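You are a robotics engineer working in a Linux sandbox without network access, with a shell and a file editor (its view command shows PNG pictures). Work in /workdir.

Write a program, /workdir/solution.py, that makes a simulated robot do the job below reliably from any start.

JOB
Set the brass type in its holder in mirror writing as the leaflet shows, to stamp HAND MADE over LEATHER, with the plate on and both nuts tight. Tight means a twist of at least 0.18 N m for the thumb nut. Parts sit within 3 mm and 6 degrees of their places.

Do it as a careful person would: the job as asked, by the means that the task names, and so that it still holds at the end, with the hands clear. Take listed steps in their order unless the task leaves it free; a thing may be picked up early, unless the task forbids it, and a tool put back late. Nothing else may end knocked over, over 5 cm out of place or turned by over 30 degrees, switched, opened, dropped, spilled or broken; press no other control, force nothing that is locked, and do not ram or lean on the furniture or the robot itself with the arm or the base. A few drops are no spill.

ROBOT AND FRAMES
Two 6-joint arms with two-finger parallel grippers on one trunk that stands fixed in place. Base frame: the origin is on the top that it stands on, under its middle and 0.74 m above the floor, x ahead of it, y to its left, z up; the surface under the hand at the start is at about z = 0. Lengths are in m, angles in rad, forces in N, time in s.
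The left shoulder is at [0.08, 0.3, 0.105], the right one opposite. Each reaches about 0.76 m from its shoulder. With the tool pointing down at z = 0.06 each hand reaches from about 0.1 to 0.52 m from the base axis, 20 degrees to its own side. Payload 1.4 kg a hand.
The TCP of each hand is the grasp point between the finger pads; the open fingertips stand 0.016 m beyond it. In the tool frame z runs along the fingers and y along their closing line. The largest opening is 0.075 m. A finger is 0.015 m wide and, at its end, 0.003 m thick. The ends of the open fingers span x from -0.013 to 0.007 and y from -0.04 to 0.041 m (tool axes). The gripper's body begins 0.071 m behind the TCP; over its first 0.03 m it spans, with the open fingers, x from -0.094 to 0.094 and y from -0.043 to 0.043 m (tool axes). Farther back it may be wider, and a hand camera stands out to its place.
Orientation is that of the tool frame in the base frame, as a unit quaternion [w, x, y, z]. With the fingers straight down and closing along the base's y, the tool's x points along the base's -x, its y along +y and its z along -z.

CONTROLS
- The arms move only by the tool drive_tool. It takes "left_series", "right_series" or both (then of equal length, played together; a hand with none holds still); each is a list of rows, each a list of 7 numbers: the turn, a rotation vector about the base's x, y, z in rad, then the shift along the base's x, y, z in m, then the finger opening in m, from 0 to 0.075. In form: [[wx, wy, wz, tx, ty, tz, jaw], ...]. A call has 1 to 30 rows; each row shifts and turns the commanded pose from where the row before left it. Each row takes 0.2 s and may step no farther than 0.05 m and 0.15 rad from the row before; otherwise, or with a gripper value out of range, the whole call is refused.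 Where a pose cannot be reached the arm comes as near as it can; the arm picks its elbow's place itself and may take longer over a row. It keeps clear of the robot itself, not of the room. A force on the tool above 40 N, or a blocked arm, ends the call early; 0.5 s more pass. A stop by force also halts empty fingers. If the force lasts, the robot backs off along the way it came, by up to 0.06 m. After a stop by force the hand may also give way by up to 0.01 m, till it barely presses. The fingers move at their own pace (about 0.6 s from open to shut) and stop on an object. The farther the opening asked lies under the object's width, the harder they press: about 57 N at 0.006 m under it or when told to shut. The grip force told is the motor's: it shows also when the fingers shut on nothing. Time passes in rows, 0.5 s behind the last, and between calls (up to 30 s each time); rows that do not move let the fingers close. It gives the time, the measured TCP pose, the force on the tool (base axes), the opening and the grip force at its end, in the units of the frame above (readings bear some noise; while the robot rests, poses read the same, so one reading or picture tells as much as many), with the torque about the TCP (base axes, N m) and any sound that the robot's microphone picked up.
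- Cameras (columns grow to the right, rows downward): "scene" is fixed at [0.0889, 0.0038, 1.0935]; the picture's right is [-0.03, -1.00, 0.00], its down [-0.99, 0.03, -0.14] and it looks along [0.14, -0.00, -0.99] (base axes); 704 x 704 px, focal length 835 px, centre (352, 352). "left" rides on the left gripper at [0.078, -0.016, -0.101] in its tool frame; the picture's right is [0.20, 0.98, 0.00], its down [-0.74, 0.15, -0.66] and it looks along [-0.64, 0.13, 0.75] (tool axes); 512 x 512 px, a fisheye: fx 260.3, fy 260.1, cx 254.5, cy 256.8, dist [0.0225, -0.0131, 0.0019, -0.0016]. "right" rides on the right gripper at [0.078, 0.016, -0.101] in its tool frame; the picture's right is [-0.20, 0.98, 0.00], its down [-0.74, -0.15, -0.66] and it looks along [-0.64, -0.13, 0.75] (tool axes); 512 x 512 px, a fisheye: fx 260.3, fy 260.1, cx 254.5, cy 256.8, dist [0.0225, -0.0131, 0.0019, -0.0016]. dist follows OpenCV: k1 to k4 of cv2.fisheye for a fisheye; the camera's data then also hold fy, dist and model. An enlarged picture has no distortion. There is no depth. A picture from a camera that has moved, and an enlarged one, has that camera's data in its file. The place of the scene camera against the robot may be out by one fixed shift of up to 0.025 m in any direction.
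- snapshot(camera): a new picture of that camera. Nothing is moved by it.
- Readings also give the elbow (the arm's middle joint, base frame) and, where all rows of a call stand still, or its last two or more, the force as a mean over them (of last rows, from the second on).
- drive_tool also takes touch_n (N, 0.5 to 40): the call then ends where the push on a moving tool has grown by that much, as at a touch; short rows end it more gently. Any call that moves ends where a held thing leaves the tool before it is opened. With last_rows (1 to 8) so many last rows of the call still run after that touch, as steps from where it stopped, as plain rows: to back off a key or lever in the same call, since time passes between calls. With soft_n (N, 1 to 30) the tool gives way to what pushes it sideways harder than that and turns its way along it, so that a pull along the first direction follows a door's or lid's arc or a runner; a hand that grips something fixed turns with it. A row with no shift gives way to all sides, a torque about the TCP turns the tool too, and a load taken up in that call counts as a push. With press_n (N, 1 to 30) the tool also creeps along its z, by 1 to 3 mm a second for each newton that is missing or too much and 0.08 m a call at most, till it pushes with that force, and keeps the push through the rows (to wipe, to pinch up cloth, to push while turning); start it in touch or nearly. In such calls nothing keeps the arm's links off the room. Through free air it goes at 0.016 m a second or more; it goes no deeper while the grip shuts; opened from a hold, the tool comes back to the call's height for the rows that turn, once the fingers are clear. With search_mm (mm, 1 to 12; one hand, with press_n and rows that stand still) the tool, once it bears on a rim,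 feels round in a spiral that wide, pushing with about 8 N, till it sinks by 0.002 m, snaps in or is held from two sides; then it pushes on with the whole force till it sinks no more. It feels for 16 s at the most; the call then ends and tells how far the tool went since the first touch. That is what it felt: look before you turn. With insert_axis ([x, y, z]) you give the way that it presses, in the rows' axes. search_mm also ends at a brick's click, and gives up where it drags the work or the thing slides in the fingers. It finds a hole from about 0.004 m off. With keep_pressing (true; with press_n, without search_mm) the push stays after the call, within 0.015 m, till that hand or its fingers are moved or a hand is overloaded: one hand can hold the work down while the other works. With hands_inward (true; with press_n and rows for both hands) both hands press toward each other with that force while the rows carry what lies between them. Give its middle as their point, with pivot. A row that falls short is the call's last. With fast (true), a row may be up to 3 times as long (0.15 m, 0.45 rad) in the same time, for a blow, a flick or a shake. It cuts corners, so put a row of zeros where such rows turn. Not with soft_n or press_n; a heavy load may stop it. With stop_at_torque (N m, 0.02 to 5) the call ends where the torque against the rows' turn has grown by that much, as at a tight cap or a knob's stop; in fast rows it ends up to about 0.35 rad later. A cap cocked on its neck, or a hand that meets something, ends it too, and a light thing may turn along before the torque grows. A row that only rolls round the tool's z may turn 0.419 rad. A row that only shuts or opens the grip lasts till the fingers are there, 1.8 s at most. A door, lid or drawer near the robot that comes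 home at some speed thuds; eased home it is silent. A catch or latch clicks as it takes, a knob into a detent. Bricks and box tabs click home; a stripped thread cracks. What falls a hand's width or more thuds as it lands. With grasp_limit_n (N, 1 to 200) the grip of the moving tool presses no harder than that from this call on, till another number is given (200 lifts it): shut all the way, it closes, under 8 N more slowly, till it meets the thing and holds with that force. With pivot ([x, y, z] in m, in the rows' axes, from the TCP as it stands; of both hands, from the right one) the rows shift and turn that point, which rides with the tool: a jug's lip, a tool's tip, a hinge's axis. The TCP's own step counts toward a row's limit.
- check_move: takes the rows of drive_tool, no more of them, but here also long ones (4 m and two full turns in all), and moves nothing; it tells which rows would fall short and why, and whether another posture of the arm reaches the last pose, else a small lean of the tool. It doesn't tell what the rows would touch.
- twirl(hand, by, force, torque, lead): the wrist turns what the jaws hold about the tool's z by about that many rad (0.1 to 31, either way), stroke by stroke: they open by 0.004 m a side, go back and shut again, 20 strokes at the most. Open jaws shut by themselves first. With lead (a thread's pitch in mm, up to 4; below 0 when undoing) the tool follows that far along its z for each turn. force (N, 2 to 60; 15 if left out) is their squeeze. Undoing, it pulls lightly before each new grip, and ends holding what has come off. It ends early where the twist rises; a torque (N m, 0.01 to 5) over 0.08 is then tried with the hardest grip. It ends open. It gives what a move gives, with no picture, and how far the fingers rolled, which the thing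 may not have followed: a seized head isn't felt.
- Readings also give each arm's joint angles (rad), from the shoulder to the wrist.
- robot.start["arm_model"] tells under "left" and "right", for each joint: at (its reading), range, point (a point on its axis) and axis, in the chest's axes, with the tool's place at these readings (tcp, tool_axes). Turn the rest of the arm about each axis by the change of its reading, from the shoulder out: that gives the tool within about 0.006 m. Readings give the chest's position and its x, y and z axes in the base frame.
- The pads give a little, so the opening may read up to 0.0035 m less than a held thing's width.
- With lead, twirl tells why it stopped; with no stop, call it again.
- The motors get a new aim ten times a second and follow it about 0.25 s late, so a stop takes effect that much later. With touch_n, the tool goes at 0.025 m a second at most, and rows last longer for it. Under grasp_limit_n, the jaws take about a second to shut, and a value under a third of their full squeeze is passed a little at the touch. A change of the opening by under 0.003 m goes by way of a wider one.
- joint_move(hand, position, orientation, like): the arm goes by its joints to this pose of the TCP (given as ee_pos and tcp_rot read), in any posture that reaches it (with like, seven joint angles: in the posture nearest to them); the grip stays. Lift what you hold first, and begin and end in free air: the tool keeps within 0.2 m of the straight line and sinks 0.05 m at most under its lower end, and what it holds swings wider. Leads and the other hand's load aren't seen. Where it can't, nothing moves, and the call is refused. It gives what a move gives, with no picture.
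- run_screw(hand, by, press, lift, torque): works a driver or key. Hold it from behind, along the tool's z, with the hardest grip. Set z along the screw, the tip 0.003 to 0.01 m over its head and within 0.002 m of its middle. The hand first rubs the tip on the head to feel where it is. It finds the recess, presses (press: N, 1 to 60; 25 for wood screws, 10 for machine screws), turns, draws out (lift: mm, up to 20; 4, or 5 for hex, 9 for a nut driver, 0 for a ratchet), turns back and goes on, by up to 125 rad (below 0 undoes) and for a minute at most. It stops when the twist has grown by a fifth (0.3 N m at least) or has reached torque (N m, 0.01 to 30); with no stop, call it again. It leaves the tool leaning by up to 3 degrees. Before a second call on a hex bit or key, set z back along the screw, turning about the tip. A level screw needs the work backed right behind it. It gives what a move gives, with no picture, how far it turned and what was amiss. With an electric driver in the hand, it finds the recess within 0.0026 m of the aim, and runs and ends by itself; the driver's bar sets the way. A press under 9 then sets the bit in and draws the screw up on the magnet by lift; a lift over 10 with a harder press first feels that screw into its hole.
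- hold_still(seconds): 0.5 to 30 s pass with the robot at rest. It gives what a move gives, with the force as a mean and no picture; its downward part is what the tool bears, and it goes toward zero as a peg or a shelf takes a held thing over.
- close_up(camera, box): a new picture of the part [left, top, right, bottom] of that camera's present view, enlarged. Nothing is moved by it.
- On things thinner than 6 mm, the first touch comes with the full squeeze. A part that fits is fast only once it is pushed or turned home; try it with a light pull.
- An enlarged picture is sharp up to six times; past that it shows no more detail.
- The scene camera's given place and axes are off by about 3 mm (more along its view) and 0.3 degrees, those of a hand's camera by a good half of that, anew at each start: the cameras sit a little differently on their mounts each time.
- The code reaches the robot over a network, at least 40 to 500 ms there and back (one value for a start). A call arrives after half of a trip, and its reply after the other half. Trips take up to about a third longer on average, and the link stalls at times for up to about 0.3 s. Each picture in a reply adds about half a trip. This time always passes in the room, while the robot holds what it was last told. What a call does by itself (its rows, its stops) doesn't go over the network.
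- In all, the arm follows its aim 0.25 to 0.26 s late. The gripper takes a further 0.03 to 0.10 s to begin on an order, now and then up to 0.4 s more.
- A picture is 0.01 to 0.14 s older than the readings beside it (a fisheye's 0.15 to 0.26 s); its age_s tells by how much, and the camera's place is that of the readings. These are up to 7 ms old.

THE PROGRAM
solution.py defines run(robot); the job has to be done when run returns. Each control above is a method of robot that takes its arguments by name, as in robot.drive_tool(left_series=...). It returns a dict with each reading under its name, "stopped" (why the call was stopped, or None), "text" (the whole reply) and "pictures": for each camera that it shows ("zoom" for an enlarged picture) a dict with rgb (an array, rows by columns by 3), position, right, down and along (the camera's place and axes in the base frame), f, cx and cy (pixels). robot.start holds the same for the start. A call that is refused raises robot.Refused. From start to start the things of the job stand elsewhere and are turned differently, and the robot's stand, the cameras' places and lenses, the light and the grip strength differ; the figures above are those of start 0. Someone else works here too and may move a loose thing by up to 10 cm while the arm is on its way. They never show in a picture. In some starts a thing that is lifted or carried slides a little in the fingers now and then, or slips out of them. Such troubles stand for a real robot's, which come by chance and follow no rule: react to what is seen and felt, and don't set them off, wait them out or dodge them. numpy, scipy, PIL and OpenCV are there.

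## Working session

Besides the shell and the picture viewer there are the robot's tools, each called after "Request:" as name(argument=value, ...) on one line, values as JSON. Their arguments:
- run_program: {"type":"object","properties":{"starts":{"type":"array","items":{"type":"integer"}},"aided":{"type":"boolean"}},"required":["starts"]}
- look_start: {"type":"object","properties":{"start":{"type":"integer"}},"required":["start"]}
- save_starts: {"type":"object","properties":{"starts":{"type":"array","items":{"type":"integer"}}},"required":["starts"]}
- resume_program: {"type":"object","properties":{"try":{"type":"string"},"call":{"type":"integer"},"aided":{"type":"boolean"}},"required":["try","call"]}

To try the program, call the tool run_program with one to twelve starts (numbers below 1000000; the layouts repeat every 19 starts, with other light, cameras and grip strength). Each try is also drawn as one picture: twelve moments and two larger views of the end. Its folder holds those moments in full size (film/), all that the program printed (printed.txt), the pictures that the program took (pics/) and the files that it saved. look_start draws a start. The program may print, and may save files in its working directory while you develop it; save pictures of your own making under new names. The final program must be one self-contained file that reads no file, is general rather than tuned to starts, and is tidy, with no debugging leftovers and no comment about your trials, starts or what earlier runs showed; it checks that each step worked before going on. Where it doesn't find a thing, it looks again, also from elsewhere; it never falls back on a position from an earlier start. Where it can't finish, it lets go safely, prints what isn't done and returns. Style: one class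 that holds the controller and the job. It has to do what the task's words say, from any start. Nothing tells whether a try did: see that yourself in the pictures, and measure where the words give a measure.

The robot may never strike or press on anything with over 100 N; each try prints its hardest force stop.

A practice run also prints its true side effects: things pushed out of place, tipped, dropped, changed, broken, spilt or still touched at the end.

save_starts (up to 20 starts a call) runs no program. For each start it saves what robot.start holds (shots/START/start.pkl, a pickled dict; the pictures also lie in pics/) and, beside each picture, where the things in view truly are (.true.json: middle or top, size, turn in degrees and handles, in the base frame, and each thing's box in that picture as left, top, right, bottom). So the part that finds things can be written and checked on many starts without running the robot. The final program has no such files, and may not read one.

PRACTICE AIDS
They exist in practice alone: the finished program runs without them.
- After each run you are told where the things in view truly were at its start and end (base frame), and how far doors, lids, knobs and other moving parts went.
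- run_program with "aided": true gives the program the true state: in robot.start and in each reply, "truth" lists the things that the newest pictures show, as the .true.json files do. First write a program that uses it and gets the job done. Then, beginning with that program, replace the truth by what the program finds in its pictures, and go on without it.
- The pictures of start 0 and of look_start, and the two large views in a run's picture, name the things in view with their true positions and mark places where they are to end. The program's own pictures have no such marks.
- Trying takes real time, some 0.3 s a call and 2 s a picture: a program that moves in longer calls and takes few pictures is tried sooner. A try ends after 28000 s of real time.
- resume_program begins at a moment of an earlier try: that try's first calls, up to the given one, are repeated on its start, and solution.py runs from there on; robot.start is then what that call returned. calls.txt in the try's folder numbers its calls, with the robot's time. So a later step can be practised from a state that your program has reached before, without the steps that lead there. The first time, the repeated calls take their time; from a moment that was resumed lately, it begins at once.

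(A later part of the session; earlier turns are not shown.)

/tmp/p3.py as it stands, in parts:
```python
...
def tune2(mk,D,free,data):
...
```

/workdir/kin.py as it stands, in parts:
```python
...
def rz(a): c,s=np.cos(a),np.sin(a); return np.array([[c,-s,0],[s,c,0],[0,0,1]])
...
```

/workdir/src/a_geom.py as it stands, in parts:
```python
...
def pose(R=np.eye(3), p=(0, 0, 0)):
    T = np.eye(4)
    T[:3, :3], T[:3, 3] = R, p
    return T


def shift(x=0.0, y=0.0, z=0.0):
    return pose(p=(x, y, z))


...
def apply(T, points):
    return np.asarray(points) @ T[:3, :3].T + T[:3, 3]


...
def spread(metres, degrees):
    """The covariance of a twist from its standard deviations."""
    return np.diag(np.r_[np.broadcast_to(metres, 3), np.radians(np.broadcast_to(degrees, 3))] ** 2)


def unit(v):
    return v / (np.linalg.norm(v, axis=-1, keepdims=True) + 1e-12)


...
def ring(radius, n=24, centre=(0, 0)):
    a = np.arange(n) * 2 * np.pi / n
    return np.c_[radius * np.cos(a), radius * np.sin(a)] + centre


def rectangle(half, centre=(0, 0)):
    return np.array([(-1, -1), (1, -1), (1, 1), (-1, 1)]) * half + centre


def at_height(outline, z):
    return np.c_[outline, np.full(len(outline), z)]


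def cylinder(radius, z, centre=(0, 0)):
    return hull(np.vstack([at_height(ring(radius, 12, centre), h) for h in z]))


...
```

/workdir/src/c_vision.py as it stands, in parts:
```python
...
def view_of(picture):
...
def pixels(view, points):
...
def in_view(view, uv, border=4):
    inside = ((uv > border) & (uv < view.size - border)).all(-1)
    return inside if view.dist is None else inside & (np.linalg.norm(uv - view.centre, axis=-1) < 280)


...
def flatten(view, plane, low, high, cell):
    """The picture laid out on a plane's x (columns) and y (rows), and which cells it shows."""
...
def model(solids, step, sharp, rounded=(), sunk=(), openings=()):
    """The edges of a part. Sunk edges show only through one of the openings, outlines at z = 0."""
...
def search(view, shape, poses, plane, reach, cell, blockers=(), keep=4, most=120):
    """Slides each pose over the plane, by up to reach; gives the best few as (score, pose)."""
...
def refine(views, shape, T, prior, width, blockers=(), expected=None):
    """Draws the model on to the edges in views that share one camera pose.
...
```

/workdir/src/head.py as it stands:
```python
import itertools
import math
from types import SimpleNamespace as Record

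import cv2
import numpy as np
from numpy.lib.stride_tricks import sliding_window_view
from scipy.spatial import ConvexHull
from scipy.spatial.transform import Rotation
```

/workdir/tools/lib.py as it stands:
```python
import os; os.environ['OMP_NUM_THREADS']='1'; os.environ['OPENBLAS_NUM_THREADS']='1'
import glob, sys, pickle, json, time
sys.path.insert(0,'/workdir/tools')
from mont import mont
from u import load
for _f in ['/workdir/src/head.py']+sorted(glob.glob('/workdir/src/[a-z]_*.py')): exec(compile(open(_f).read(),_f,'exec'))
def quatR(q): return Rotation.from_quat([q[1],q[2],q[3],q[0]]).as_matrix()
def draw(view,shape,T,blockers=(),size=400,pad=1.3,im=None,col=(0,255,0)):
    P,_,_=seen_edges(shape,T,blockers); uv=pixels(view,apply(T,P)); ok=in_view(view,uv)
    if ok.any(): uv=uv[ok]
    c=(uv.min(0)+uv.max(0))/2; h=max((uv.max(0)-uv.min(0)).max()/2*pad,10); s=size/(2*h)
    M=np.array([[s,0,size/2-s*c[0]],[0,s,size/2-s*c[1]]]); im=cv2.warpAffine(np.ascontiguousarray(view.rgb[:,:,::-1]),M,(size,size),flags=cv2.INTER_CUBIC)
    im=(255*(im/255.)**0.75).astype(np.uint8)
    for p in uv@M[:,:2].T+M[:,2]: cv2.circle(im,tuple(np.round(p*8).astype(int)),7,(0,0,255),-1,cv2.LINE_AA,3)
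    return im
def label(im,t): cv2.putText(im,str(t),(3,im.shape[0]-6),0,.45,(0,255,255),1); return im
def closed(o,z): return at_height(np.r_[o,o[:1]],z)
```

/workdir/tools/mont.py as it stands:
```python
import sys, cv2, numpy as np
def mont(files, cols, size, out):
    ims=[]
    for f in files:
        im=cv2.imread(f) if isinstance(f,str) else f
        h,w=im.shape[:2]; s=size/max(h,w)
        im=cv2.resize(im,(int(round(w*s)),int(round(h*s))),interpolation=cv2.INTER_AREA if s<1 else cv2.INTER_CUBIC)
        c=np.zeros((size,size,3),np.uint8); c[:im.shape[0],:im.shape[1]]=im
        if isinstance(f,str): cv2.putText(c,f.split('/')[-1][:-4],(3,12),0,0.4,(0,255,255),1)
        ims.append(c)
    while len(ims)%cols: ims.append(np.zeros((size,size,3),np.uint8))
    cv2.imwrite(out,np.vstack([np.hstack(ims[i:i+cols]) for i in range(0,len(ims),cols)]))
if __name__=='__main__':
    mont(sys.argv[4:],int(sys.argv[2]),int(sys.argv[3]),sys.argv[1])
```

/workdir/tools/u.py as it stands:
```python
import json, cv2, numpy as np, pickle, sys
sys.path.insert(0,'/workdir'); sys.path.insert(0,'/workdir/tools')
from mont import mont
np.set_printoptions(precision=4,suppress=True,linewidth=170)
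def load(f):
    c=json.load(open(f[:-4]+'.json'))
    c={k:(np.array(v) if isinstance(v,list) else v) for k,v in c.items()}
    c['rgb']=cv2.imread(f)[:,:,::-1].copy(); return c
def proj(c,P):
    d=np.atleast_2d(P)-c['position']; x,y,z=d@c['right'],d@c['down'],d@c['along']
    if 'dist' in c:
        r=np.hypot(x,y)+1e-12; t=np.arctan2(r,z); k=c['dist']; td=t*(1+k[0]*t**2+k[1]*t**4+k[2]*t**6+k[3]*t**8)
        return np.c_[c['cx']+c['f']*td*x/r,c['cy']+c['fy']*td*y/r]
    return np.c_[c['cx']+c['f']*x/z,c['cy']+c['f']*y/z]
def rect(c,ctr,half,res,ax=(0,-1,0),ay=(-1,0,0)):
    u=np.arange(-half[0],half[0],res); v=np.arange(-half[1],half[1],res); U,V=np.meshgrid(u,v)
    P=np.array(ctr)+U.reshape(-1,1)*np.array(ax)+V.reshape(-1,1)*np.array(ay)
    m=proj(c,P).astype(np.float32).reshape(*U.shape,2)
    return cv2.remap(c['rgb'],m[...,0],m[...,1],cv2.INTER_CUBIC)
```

View /tmp/a.png

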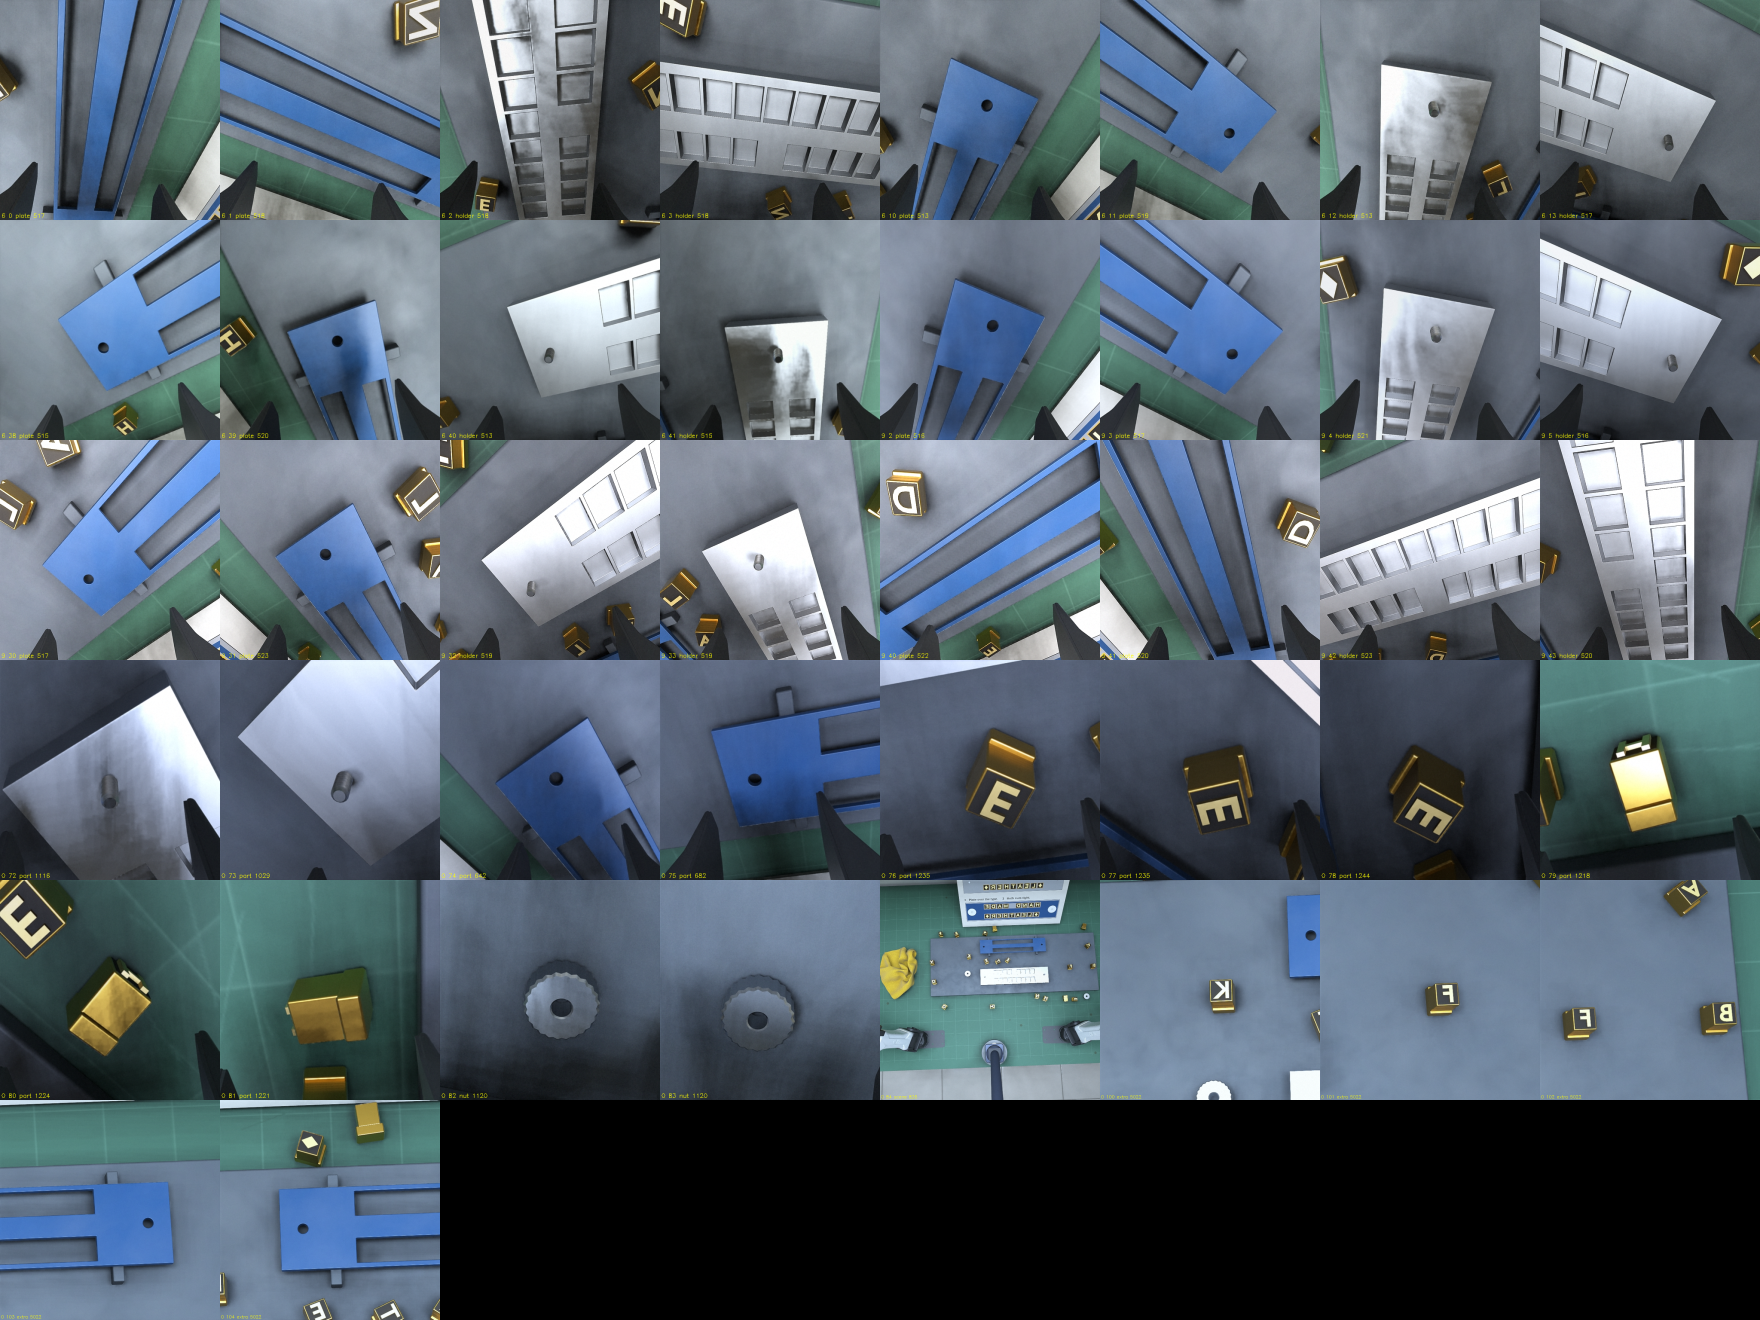

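```bash
cd /workdir; cat > /tmp/q2.py <<'EOF'
import sys; sys.path.insert(0,'/workdir/tools'); sys.path.insert(0,'/tmp')
from lib import *
from p2 import sides,posts
from p3 import tune2
def sides(half,z,centre=(0,0),trim=0.0008):
    r=at_height(rectangle(half,centre),z); return [np.array([a+unit(b-a)*trim,b-unit(b-a)*trim]) for a,b in zip(r,np.roll(r,-1,0))]
H0=dict(hx=140,hy=33,th=15,px=8.5,py=10.5,pd=7,pitch=19,row=17,sx=120,sr=3,sh=15)
def holder(D,d=None,step=.00301):
    d=Record(**{k:v/1000 for k,v in D.items()})
    C=[(k*d.pitch,s*d.row) for s in (1,-1) for k in range(-4,5) if (k,s)!=(0,1)]
    studs=[(s*d.sx,0) for s in (1,-1)]
    sharp=sides((d.hx,d.hy),0)+[l for c in C for l in sides((d.px,d.py),0,c)]
    for c in studs: sharp+= [at_height(ring(d.sr,24,c)[[k,(k+1)%24]],d.sh) for k in range(0,24,2)]+[at_height(ring(d.sr,24,c)[[k,(k+1)%24]],0) for k in range(0,24,4)]
    return model([box((-d.hx,d.hx),(-d.hy,d.hy),(-d.th,0))*1]+[cylinder(d.sr,(0,d.sh),c) for c in studs],step,sharp+sides((d.hx,d.hy),-d.th),(),[l for c in C for l in sides((d.px,d.py),-d.pd,c)],[rectangle((d.px,d.py),c) for c in C])
P0=dict(hx=135,hy=29,th=4,wx=86,wy=9,row=17,sx=120,sr=3.5)
def plate(D,d=None,step=.00301):
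    d=Record(**{k:v/1000 for k,v in D.items()})
    W=[(0,s*d.row) for s in (1,-1)]; holes=[(s*d.sx,0) for s in (1,-1)]
    def rims(z): return [l for c in W for l in sides((d.wx,d.wy),z,c)]+[at_height(ring(d.sr,24,c)[[k,(k+1)%24]],z) for c in holes for k in range(0,24,2)]
    return model([box((-d.hx,d.hx),(-d.hy,d.hy),(-d.th,0))],step,sides((d.hx,d.hy),0)+rims(0)+sides((d.hx,d.hy),-d.th),(),rims(-d.th),[rectangle((d.wx,d.wy),c) for c in W]+[ring(d.sr,12,c) for c in holes])
if __name__=='__main__':
  for name,mk,D,free in (('holder',holder,H0,'hx hy th px py pd row sx sr sh'),('plate',plate,P0,'hx hy th wy wx sr')):
    S=mk(D); data=[]
    for st in (6,9):
      L=[e for e in pickle.load(open(f'runs/006_start{st}/log.pkl','rb')) if e['name']==name]
      Ps=np.array([e['P'] for e in L]); mid=(Ps.max(0)+Ps.min(0))/2; print(np.unique(Ps.round(3),axis=0))
      for e in L:
        v=view_of(e['pic']); C=inv(v.read)
        poses=[C@pose(rz(np.radians(a-90)),mid+[0,0,dz]) for a in np.arange(-8,9,1.5) for dz in (-.012,-.006,0,.006,.012)]
        r=search(v,S,poses,C@pose(p=mid),.025,.001)
        f=max([refine([v],S,T,spread(.005,3),.002) for _,T in r],key=lambda f:f.share)
        data.append(Record(v=v,T=f.pose,share=f.share))
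    print([round(d.share,2) for d in data])
    for it in range(4):
        try: D=tune2(mk,D,free.split(),[d for d in data if d.share>.35])
        except Exception as ex: print(ex); break
    mont([label(draw(d.v,mk(D),d.T,pad=1.02),f'{d.share:.2f}') for d in data],4,420,f'/tmp/{name}.png')
    pickle.dump((D,data),open(f'/tmp/{name}.pkl','wb'))
EOF
time python3 /tmp/q2.py
```

```text
[[ 0.255 -0.105  0.027]
 [ 0.255  0.005  0.027]
 [ 0.255  0.115  0.027]]
[[ 0.305 -0.155  0.027]
 [ 0.305 -0.045  0.027]
 [ 0.305  0.065  0.027]]
[0.83, 0.79, 0.95, 0.72, 0.79, 0.92, 0.91, 0.68, 0.69, 0.96, 0.86, 0.85]
0.833 {'hx': 139.83, 'hy': 32.95, 'th': 15.9, 'px': 8.5, 'py': 10.51, 'pd': 7.44, 'row': 16.97, 'sx': 119.93, 'sr': 3.01, 'sh': 15.08}
0.869 {'hx': 139.73, 'hy': 32.93, 'th': 16.41, 'px': 8.49, 'py': 10.52, 'pd': 7.66, 'row': 16.95, 'sx': 119.9, 'sr': 3.04, 'sh': 15.06}
0.889 {'hx': 139.68, 'hy': 32.92, 'th': 16.6, 'px': 8.48, 'py': 10.53, 'pd': 7.78, 'row': 16.93, 'sx': 119.88, 'sr': 3.07, 'sh': 15.03}
0.901 {'hx': 139.65, 'hy': 32.91, 'th': 16.8, 'px': 8.48, 'py': 10.54, 'pd': 7.87, 'row': 16.92, 'sx': 119.88, 'sr': 3.08, 'sh': 14.99}
[[ 0.39  -0.105  0.027]
 [ 0.39   0.005  0.027]
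 [ 0.39   0.115  0.027]]
[[ 0.44  -0.155  0.027]
 [ 0.44  -0.045  0.027]
 [ 0.44   0.065  0.027]]
[0.91, 0.91, 0.87, 0.81, 0.8, 0.9, 0.91, 0.83, 0.78, 0.83, 0.94, 0.92]
0.858 {'hx': 135.1, 'hy': 29.06, 'th': 3.79, 'wy': 9.05, 'wx': 85.94, 'sr': 3.54}
0.88 {'hx': 135.16, 'hy': 29.1, 'th': 3.72, 'wy': 9.08, 'wx': 85.89, 'sr': 3.57}
0.891 {'hx': 135.2, 'hy': 29.13, 'th': 3.71, 'wy': 9.1, 'wx': 85.84, 'sr': 3.58}
0.897 {'hx': 135.21, 'hy': 29.15, 'th': 3.72, 'wy': 9.12, 'wx': 85.82, 'sr': 3.58}
real	0m15.433s
user	0m15.227s
sys	0m0.240s
```

View /tmp/holder.png

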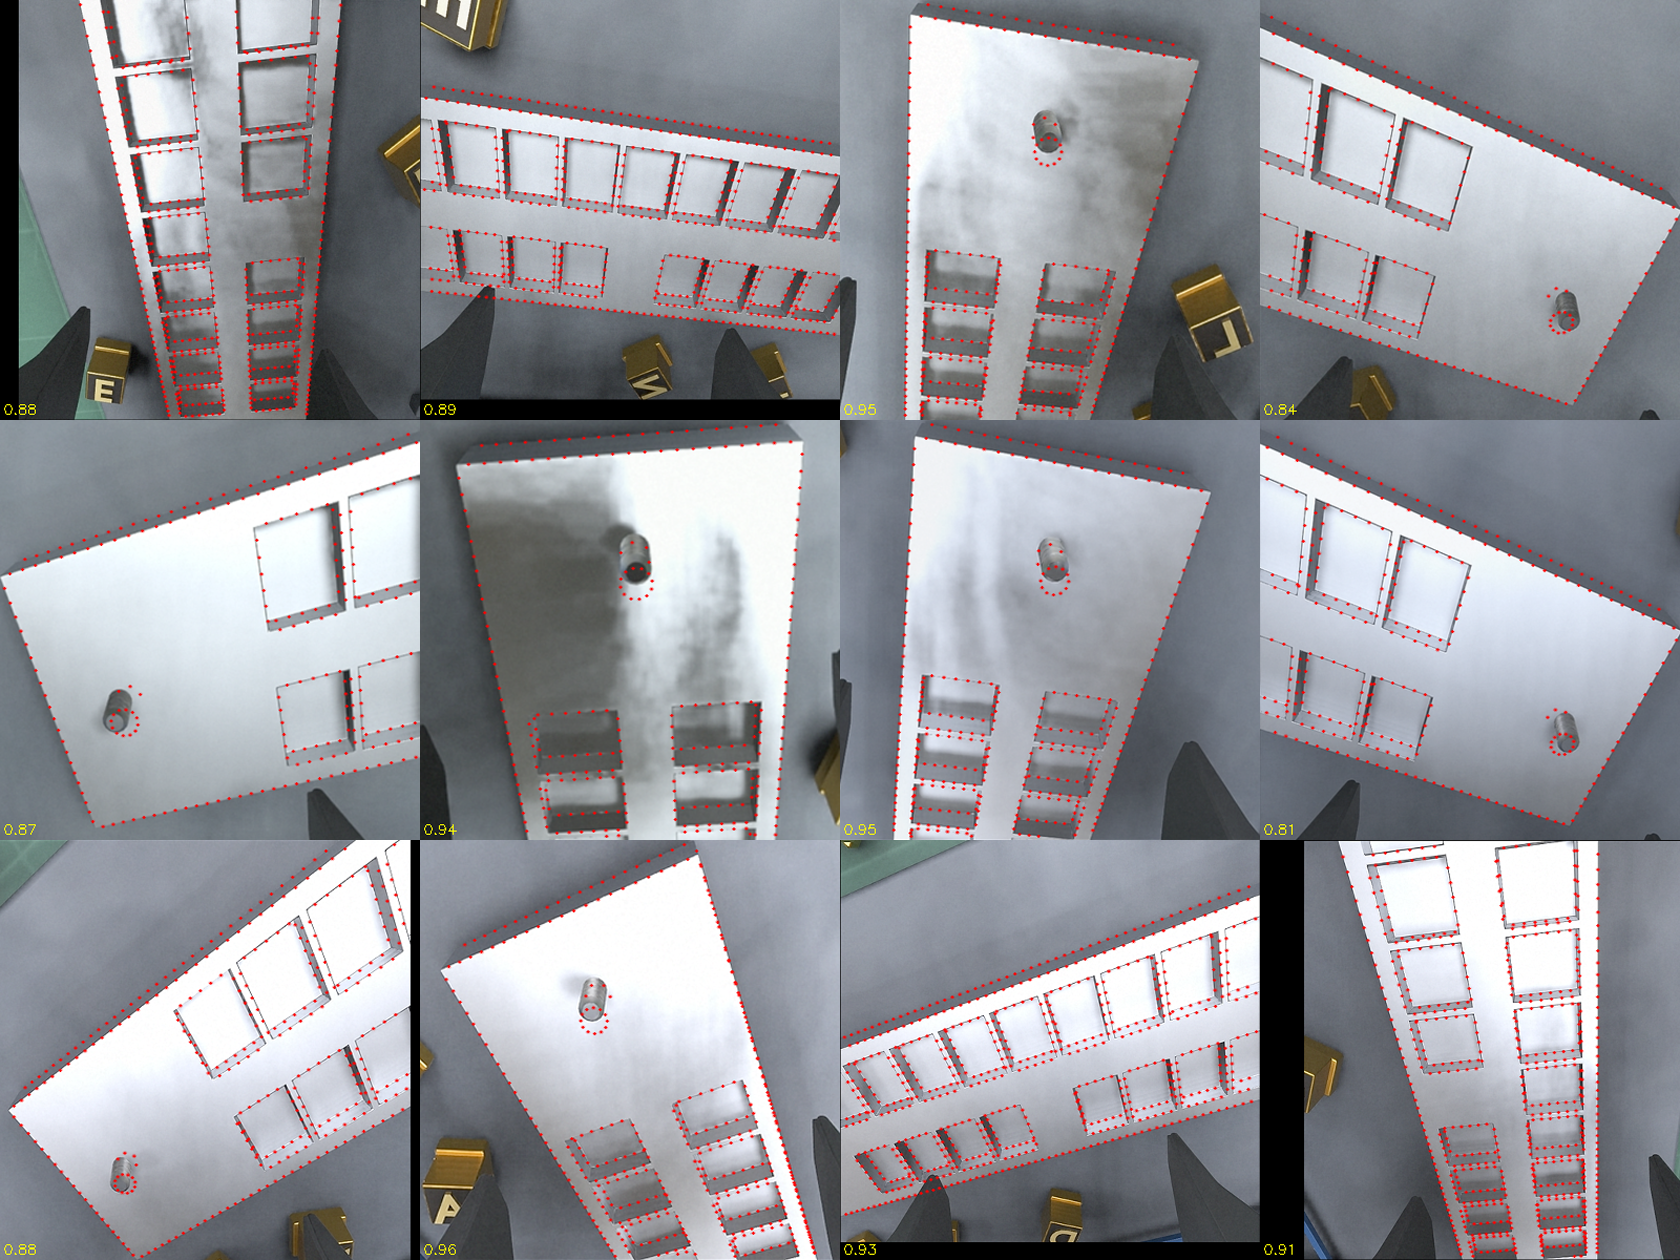

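```bash
cd /workdir; grep -i holder truth_all.txt | head -20; python3 -c "
import json,glob
print(open(sorted(glob.glob('shots/15/**/*scene.true.json',recursive=True))[0]).read()[:1500])"
```

```text
   type holder [0.305, -0.095, 0.027] [0.28, 0.066, 0.03] -90.0 0 [0.012, 0.042] {}
   type holder [0.255, 0.055, 0.027] [0.28, 0.066, 0.03] -90.0 0 [0.012, 0.042] {}
   type holder [0.305, 0.005, 0.027] [0.28, 0.066, 0.03] -90.0 0 [0.012, 0.042] {}
   type holder [0.205, -0.145, 0.027] [0.28, 0.066, 0.03] -90.0 0 [0.012, 0.042] {}
   type holder [0.305, -0.095, 0.027] [0.28, 0.066, 0.03] -90.0 0 [0.012, 0.042] {}
   type holder [0.305, -0.045, 0.027] [0.28, 0.066, 0.03] -90.0 0 [0.012, 0.042] {}
   type holder [0.255, 0.005, 0.027] [0.28, 0.066, 0.03] -90.0 0 [0.012, 0.042] {}
   type holder [0.218, -0.051, 0.025] [0.28, 0.066, 0.03] 71.0 7 [0.0, 0.05] {}
   type holder [0.305, 0.005, 0.027] [0.28, 0.066, 0.03] -90.0 0 [0.012, 0.042] {}
   type holder [0.305, -0.045, 0.027] [0.28, 0.066, 0.03] -90.0 0 [0.012, 0.042] {}
   type holder [0.305, -0.145, 0.027] [0.28, 0.066, 0.03] -90.0 0 [0.012, 0.042] {}
   type holder [0.255, -0.095, 0.027] [0.28, 0.066, 0.03] -90.0 0 [0.012, 0.042] {}
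   type holder [0.33, -0.18, 0.027] [0.28, 0.066, 0.03] 94.0 0 [0.012, 0.042] {}
   type holder [0.189, 0.029, 0.024] [0.28, 0.066, 0.03] -40.0 4 [0.0, 0.047] {}
   type holder [0.205, -0.095, 0.027] [0.28, 0.066, 0.03] -90.0 0 [0.012, 0.042] {}
   type holder [0.141, 0.055, 0.015] [0.28, 0.066, 0.03] 92.0 0 [0.0, 0.03] {}
   type holder [0.305, 0.105, 0.027] [0.28, 0.066, 0.03] -90.0 0 [0.012, 0.042] {}
   type holder [0.305, -0.095, 0.027] [0.28, 0.066, 0.03] -90.0 0 [0.012, 0.042] {}
   type holder [0.305, -0.195, 0.027] [0.28, 0.066, 0.03] -90.0 0 [0.012, 0.042] {}
{"time_s": 0.0, "things": [{"name": "type holder", "centre": [0.141, 0.055, 0.015], "size": [0.28, 0.066, 0.03], "yaw": 92.0, "tilt": 0, "foot_top_z": [0.0, 0.03], "box": [195, 393, 390, 448]}, {"name": "letter h type", "centre": [0.125, -0.181, 0.013], "size": [0.016, 0.02, 0.025], "yaw": -123.0, "tilt": 0, "foot_top_z": [0.0, 0.025], "box": [446, 435, 463, 453]}, {"name": "letter a type", "centre": [0.329, -0.191, 0.025], "size": [0.016, 0.02, 0.025], "yaw": 171.0, "tilt": 0, "foot_top_z": [0.012, 0.037], "box": [461, 299, 476, 316]}, {"name": "letter n type", "centre": [0.244, 0.262, 0.025], "size": [0.016, 0.02, 0.025], "yaw": 159.0, "tilt": 0, "foot_top_z": [0.012, 0.037], "box": [151, 331, 169, 348]}, {"name": "letter d type", "centre": [0.42, 0.272, 0.025], "size": [0.016, 0.02, 0.025], "yaw": 142.0, "tilt": 0, "foot_top_z": [0.012, 0.037], "box": [159, 219, 177, 238]}, {"name": "letter m type", "centre": [0.215, -0.161, 0.025], "size": [0.016, 0.02, 0.025], "yaw": -155.0, "tilt": 0, "foot_top_z": [0.012, 0.037], "box": [436, 371, 453, 388]}, {"name": "letter a type", "centre": [0.233, -0.061, 0.025], "size": [0.016, 0.02, 0.025], "yaw": -177.0, "tilt": 0, "foot_top_z": [0.012, 0.037], "box": [370,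 356, 384, 370]}, {"name": "letter d type", "centre": [0.172, 0.279, 0.013], "size": [0.016, 0.02, 0.025], "yaw": 74.0, "tilt": 0, "foot_top_z": [0.0, 0.025], "box": [134, 380, 152, 397]}, {"name": "letter e type", "centre": [0.173, 0.23, 0.013], "size": [0.016, 0.02, 0.025],
```

```bash
cd /workdir; cat > /tmp/q3.py <<'EOF'
import sys; sys.path.insert(0,'/workdir/tools'); sys.path.insert(0,'/tmp')
from lib import *
from q2 import *
D,data=pickle.load(open('/tmp/holder.pkl','rb'))
D=dict(hx=140,hy=33,th=18,px=8.5,py=10.5,pd=8,pitch=19,row=17,sx=120,sr=2.6,sh=12)
for it in range(5): D=tune2(holder,D,'hx hy th px py pd row sx sr sh'.split(),data)
ims=[]
S=holder(D)
for d in data:
    for s in (1,-1):
        uv=pixels(d.v,apply(d.T,[s*.12,0,.006]))
        if in_view(d.v,uv,30):
            m=Record(**{**vars(S)}); k=np.linalg.norm(S.points[:,:2]-[s*.12,0],axis=1)<.005
            for a in ('points','along','rounded','shaft_of'): setattr(m,a,getattr(S,a)[k])
            ims.append(draw(d.v,m,d.T,pad=1.8,size=300))
L=pickle.load(open(f'runs/005_start0/log.pkl','rb'))
for i in (72,73): ims.append(np.ascontiguousarray(L[i]['pic']['rgb'][190:340,180:330,::-1]) if i==72 else np.ascontiguousarray(L[i]['pic']['rgb'][220:370,210:360,::-1]))
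for i in (82,83): ims.append(np.ascontiguousarray(L[i]['pic']['rgb'][160:430,150:420,::-1]))
mont(ims,4,400,'/tmp/a.png')
EOF
time python3 /tmp/q3.py
```

```text
0.91 {'hx': 139.88, 'hy': 32.99, 'th': 17.33, 'px': 8.5, 'py': 10.5, 'pd': 8.02, 'row': 16.99, 'sx': 119.93, 'sr': 2.56, 'sh': 11.87}
0.91 {'hx': 139.8, 'hy': 32.98, 'th': 17.09, 'px': 8.5, 'py': 10.49, 'pd': 8.03, 'row': 16.98, 'sx': 119.9, 'sr': 2.54, 'sh': 11.81}
0.911 {'hx': 139.76, 'hy': 32.97, 'th': 17.0, 'px': 8.49, 'py': 10.48, 'pd': 8.04, 'row': 16.98, 'sx': 119.88, 'sr': 2.54, 'sh': 11.75}
0.91 {'hx': 139.73, 'hy': 32.96, 'th': 16.97, 'px': 8.49, 'py': 10.48, 'pd': 8.05, 'row': 16.97, 'sx': 119.86, 'sr': 2.55, 'sh': 11.73}
0.91 {'hx': 139.72, 'hy': 32.96, 'th': 16.96, 'px': 8.49, 'py': 10.48, 'pd': 8.05, 'row': 16.97, 'sx': 119.86, 'sr': 2.55, 'sh': 11.71}
real	0m11.053s
user	0m10.866s
sys	0m0.184s
```

View /tmp/a.png

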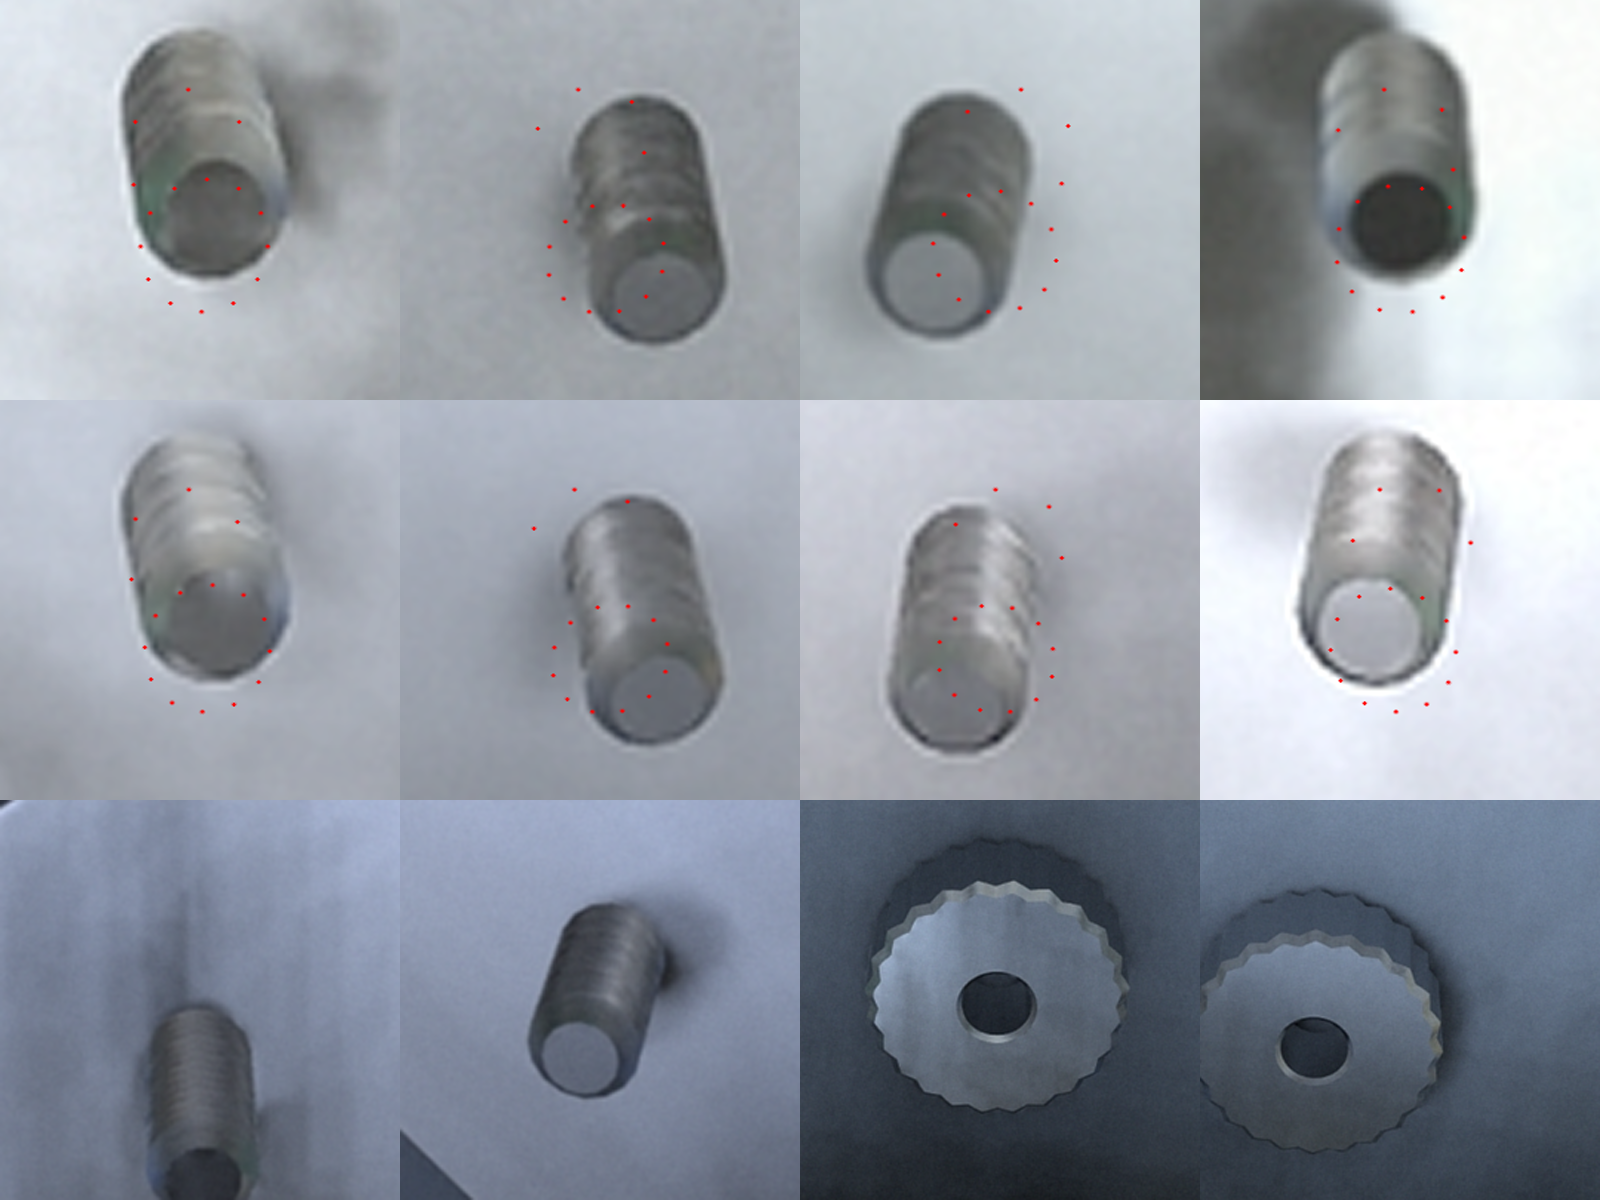

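```bash
cd /workdir; cat > /tmp/q3.py <<'EOF'
import sys; sys.path.insert(0,'/workdir/tools'); sys.path.insert(0,'/tmp')
from lib import *
from q2 import *
D,data=pickle.load(open('/tmp/holder.pkl','rb'))
def holder(D,d=None,step=.00301):
    d=Record(**{k:v/1000 for k,v in D.items()})
    C=[(k*d.pitch,s*d.row) for s in (1,-1) for k in range(-4,5) if (k,s)!=(0,1)]
    studs=[(s*d.sx,0) for s in (1,-1)]
    sharp=sides((d.hx,d.hy),0)+[l for c in C for l in sides((d.px,d.py),0,c)]
    for c in studs: sharp+= [at_height(ring(d.st,24,c)[[k,(k+1)%24]],d.sh) for k in range(0,24,2)]+[at_height(ring(d.sr,24,c)[[k,(k+1)%24]],0) for k in range(0,24,2)]
    return model([box((-d.hx,d.hx),(-d.hy,d.hy),(-d.th,0))*1]+[cylinder(d.sr,(0,d.sh-.002),c) for c in studs],step,sharp+sides((d.hx,d.hy),-d.th),(),[l for c in C for l in sides((d.px,d.py),-d.pd,c)],[rectangle((d.px,d.py),c) for c in C])
D=dict(hx=140,hy=33,th=17,px=8.5,py=10.5,pd=8,pitch=19,row=17,sx=122.5,sr=3,st=2,sh=13)
for it in range(4): D=tune2(holder,D,'hx hy th px py pd row sx sr st sh'.split(),data)
ims=[]
S=holder(D)
for d in data:
    for s in (1,-1):
        uv=pixels(d.v,apply(d.T,[s*.12,0,.006]))
        if in_view(d.v,uv,30):
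            m=Record(**{**vars(S)}); k=np.linalg.norm(S.points[:,:2]-[s*.122,0],axis=1)<.005
            for a in ('points','along','rounded','shaft_of'): setattr(m,a,getattr(S,a)[k])
            ims.append(draw(d.v,m,d.T,pad=1.5,size=300))
# scene views: plate, nut, slab, leaflet
L=pickle.load(open(f'runs/005_start0/log.pkl','rb'))
for i,e in enumerate(L):
    if e['tag'] in('scene','letter','extra'): print(i,e['tag'],e.get('name'),round(e['pic']['f']))
mont(ims,4,300,'/tmp/a.png')
EOF
time python3 /tmp/q3.py
```

```text
0.914 {'hx': 139.88, 'hy': 32.99, 'th': 16.93, 'px': 8.5, 'py': 10.49, 'pd': 8.02, 'row': 16.99, 'sx': 122.35, 'sr': 2.96, 'st': 1.98, 'sh': 13.07}
0.916 {'hx': 139.8, 'hy': 32.98, 'th': 16.94, 'px': 8.49, 'py': 10.49, 'pd': 8.04, 'row': 16.98, 'sx': 122.25, 'sr': 2.94, 'st': 1.96, 'sh': 13.09}
0.918 {'hx': 139.76, 'hy': 32.97, 'th': 16.94, 'px': 8.49, 'py': 10.48, 'pd': 8.05, 'row': 16.98, 'sx': 122.18, 'sr': 2.92, 'st': 1.95, 'sh': 13.1}
0.918 {'hx': 139.74, 'hy': 32.96, 'th': 16.94, 'px': 8.49, 'py': 10.48, 'pd': 8.06, 'row': 16.97, 'sx': 122.13, 'sr': 2.91, 'st': 1.95, 'sh': 13.12}
84 scene None 835
85 letter None 5022
86 letter None 5022
87 letter None 5022
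88 letter None 5022
89 letter None 5022
90 letter None 5022
91 letter None 5022
92 letter None 5022
93 letter None 5022
94 letter None 5022
95 letter None 5022
96 letter None 5022
97 letter None 5022
98 letter None 5022
99 letter None 5022
100 extra None 5022
101 extra None 5022
102 extra None 5022
103 extra None 5022
104 extra None 5022
real	0m8.993s
user	0m8.812s
sys	0m0.152s
```

View /tmp/a.png

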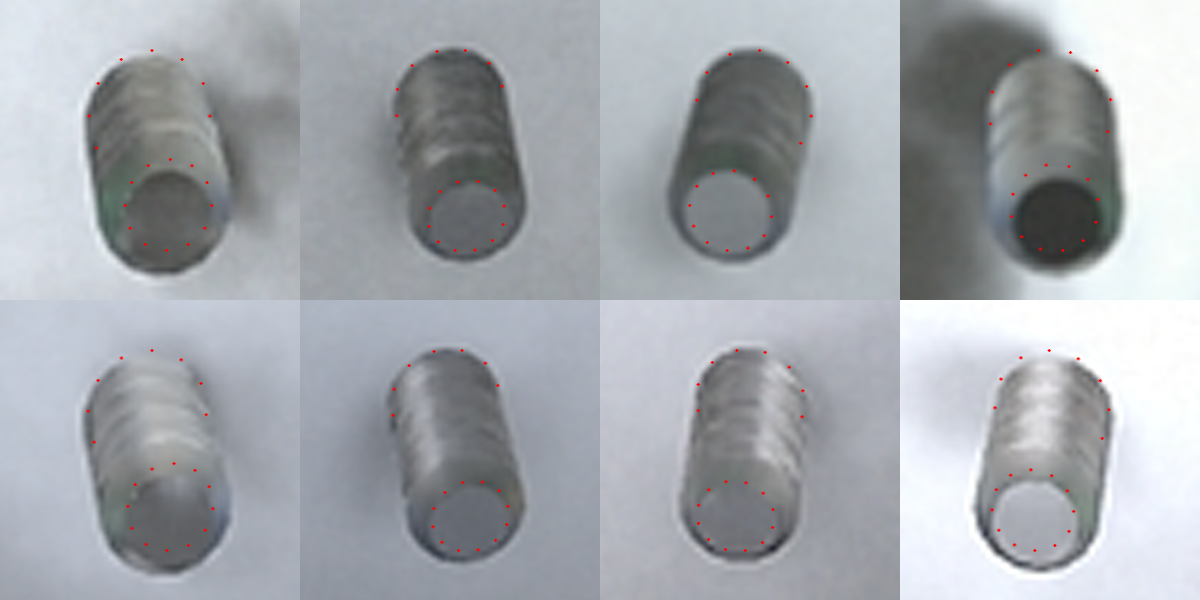

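```bash
cd /workdir
cat > /tmp/q4.py <<'EOF'
import sys; sys.path.insert(0,'/workdir/tools'); sys.path.insert(0,'/tmp')
from lib import *
from q2 import *
L=pickle.load(open(f'runs/005_start0/log.pkl','rb'))
v=view_of(L[84]['pic']); C=inv(v.read)
H=holder(dict(hx=140,hy=33,th=17,px=8.5,py=10.5,pd=8,pitch=19,row=17,sx=122,sr=3,sh=13))
T0=C@pose(rz(-np.pi/2),[.305,-.095,.029])
r=search(v,H,[T0@pose(rz(a)) for a in np.radians(np.arange(-2,2.1,.5))],T0,.04,.001)
f=refine([v],H,r[0][1],spread(.01,1),.003); print(f.share, (v.read@f.pose).round(4))
T=f.pose
ims=[]
for z in (-.017,-.029):
    im,_=flatten(v,T@shift(z=z),(-.45,-.15),(.45,.35),.0005); im=np.ascontiguousarray(im[::-1,:,::-1]).astype(np.uint8)
    for x in np.arange(-.4,.41,.05): cv2.line(im,(int((x+.45)/.0005),0),(int((x+.45)/.0005),12),(0,0,255)); cv2.putText(im,f'{x:.2f}',(int((x+.45)/.0005),25),0,.4,(0,0,255))
    for y in np.arange(-.1,.35,.05): cv2.line(im,(0,int((.35-y)/.0005)),(12,int((.35-y)/.0005)),(0,0,255)); cv2.putText(im,f'{y:.2f}',(14,int((.35-y)/.0005)),0,.4,(0,0,255))
    ims.append(im)
cv2.imwrite('/tmp/a.png',ims[0])
EOF
time python3 /tmp/q4.py
```

```text
0.8601304292678833 [[ 0.0036  0.9999  0.0117  0.2954]
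 [-0.9999  0.0035  0.0131 -0.1019]
 [ 0.013  -0.0117  0.9998  0.0438]
 [ 0.      0.      0.      1.    ]]
real	0m1.215s
user	0m0.892s
sys	0m0.338s
```

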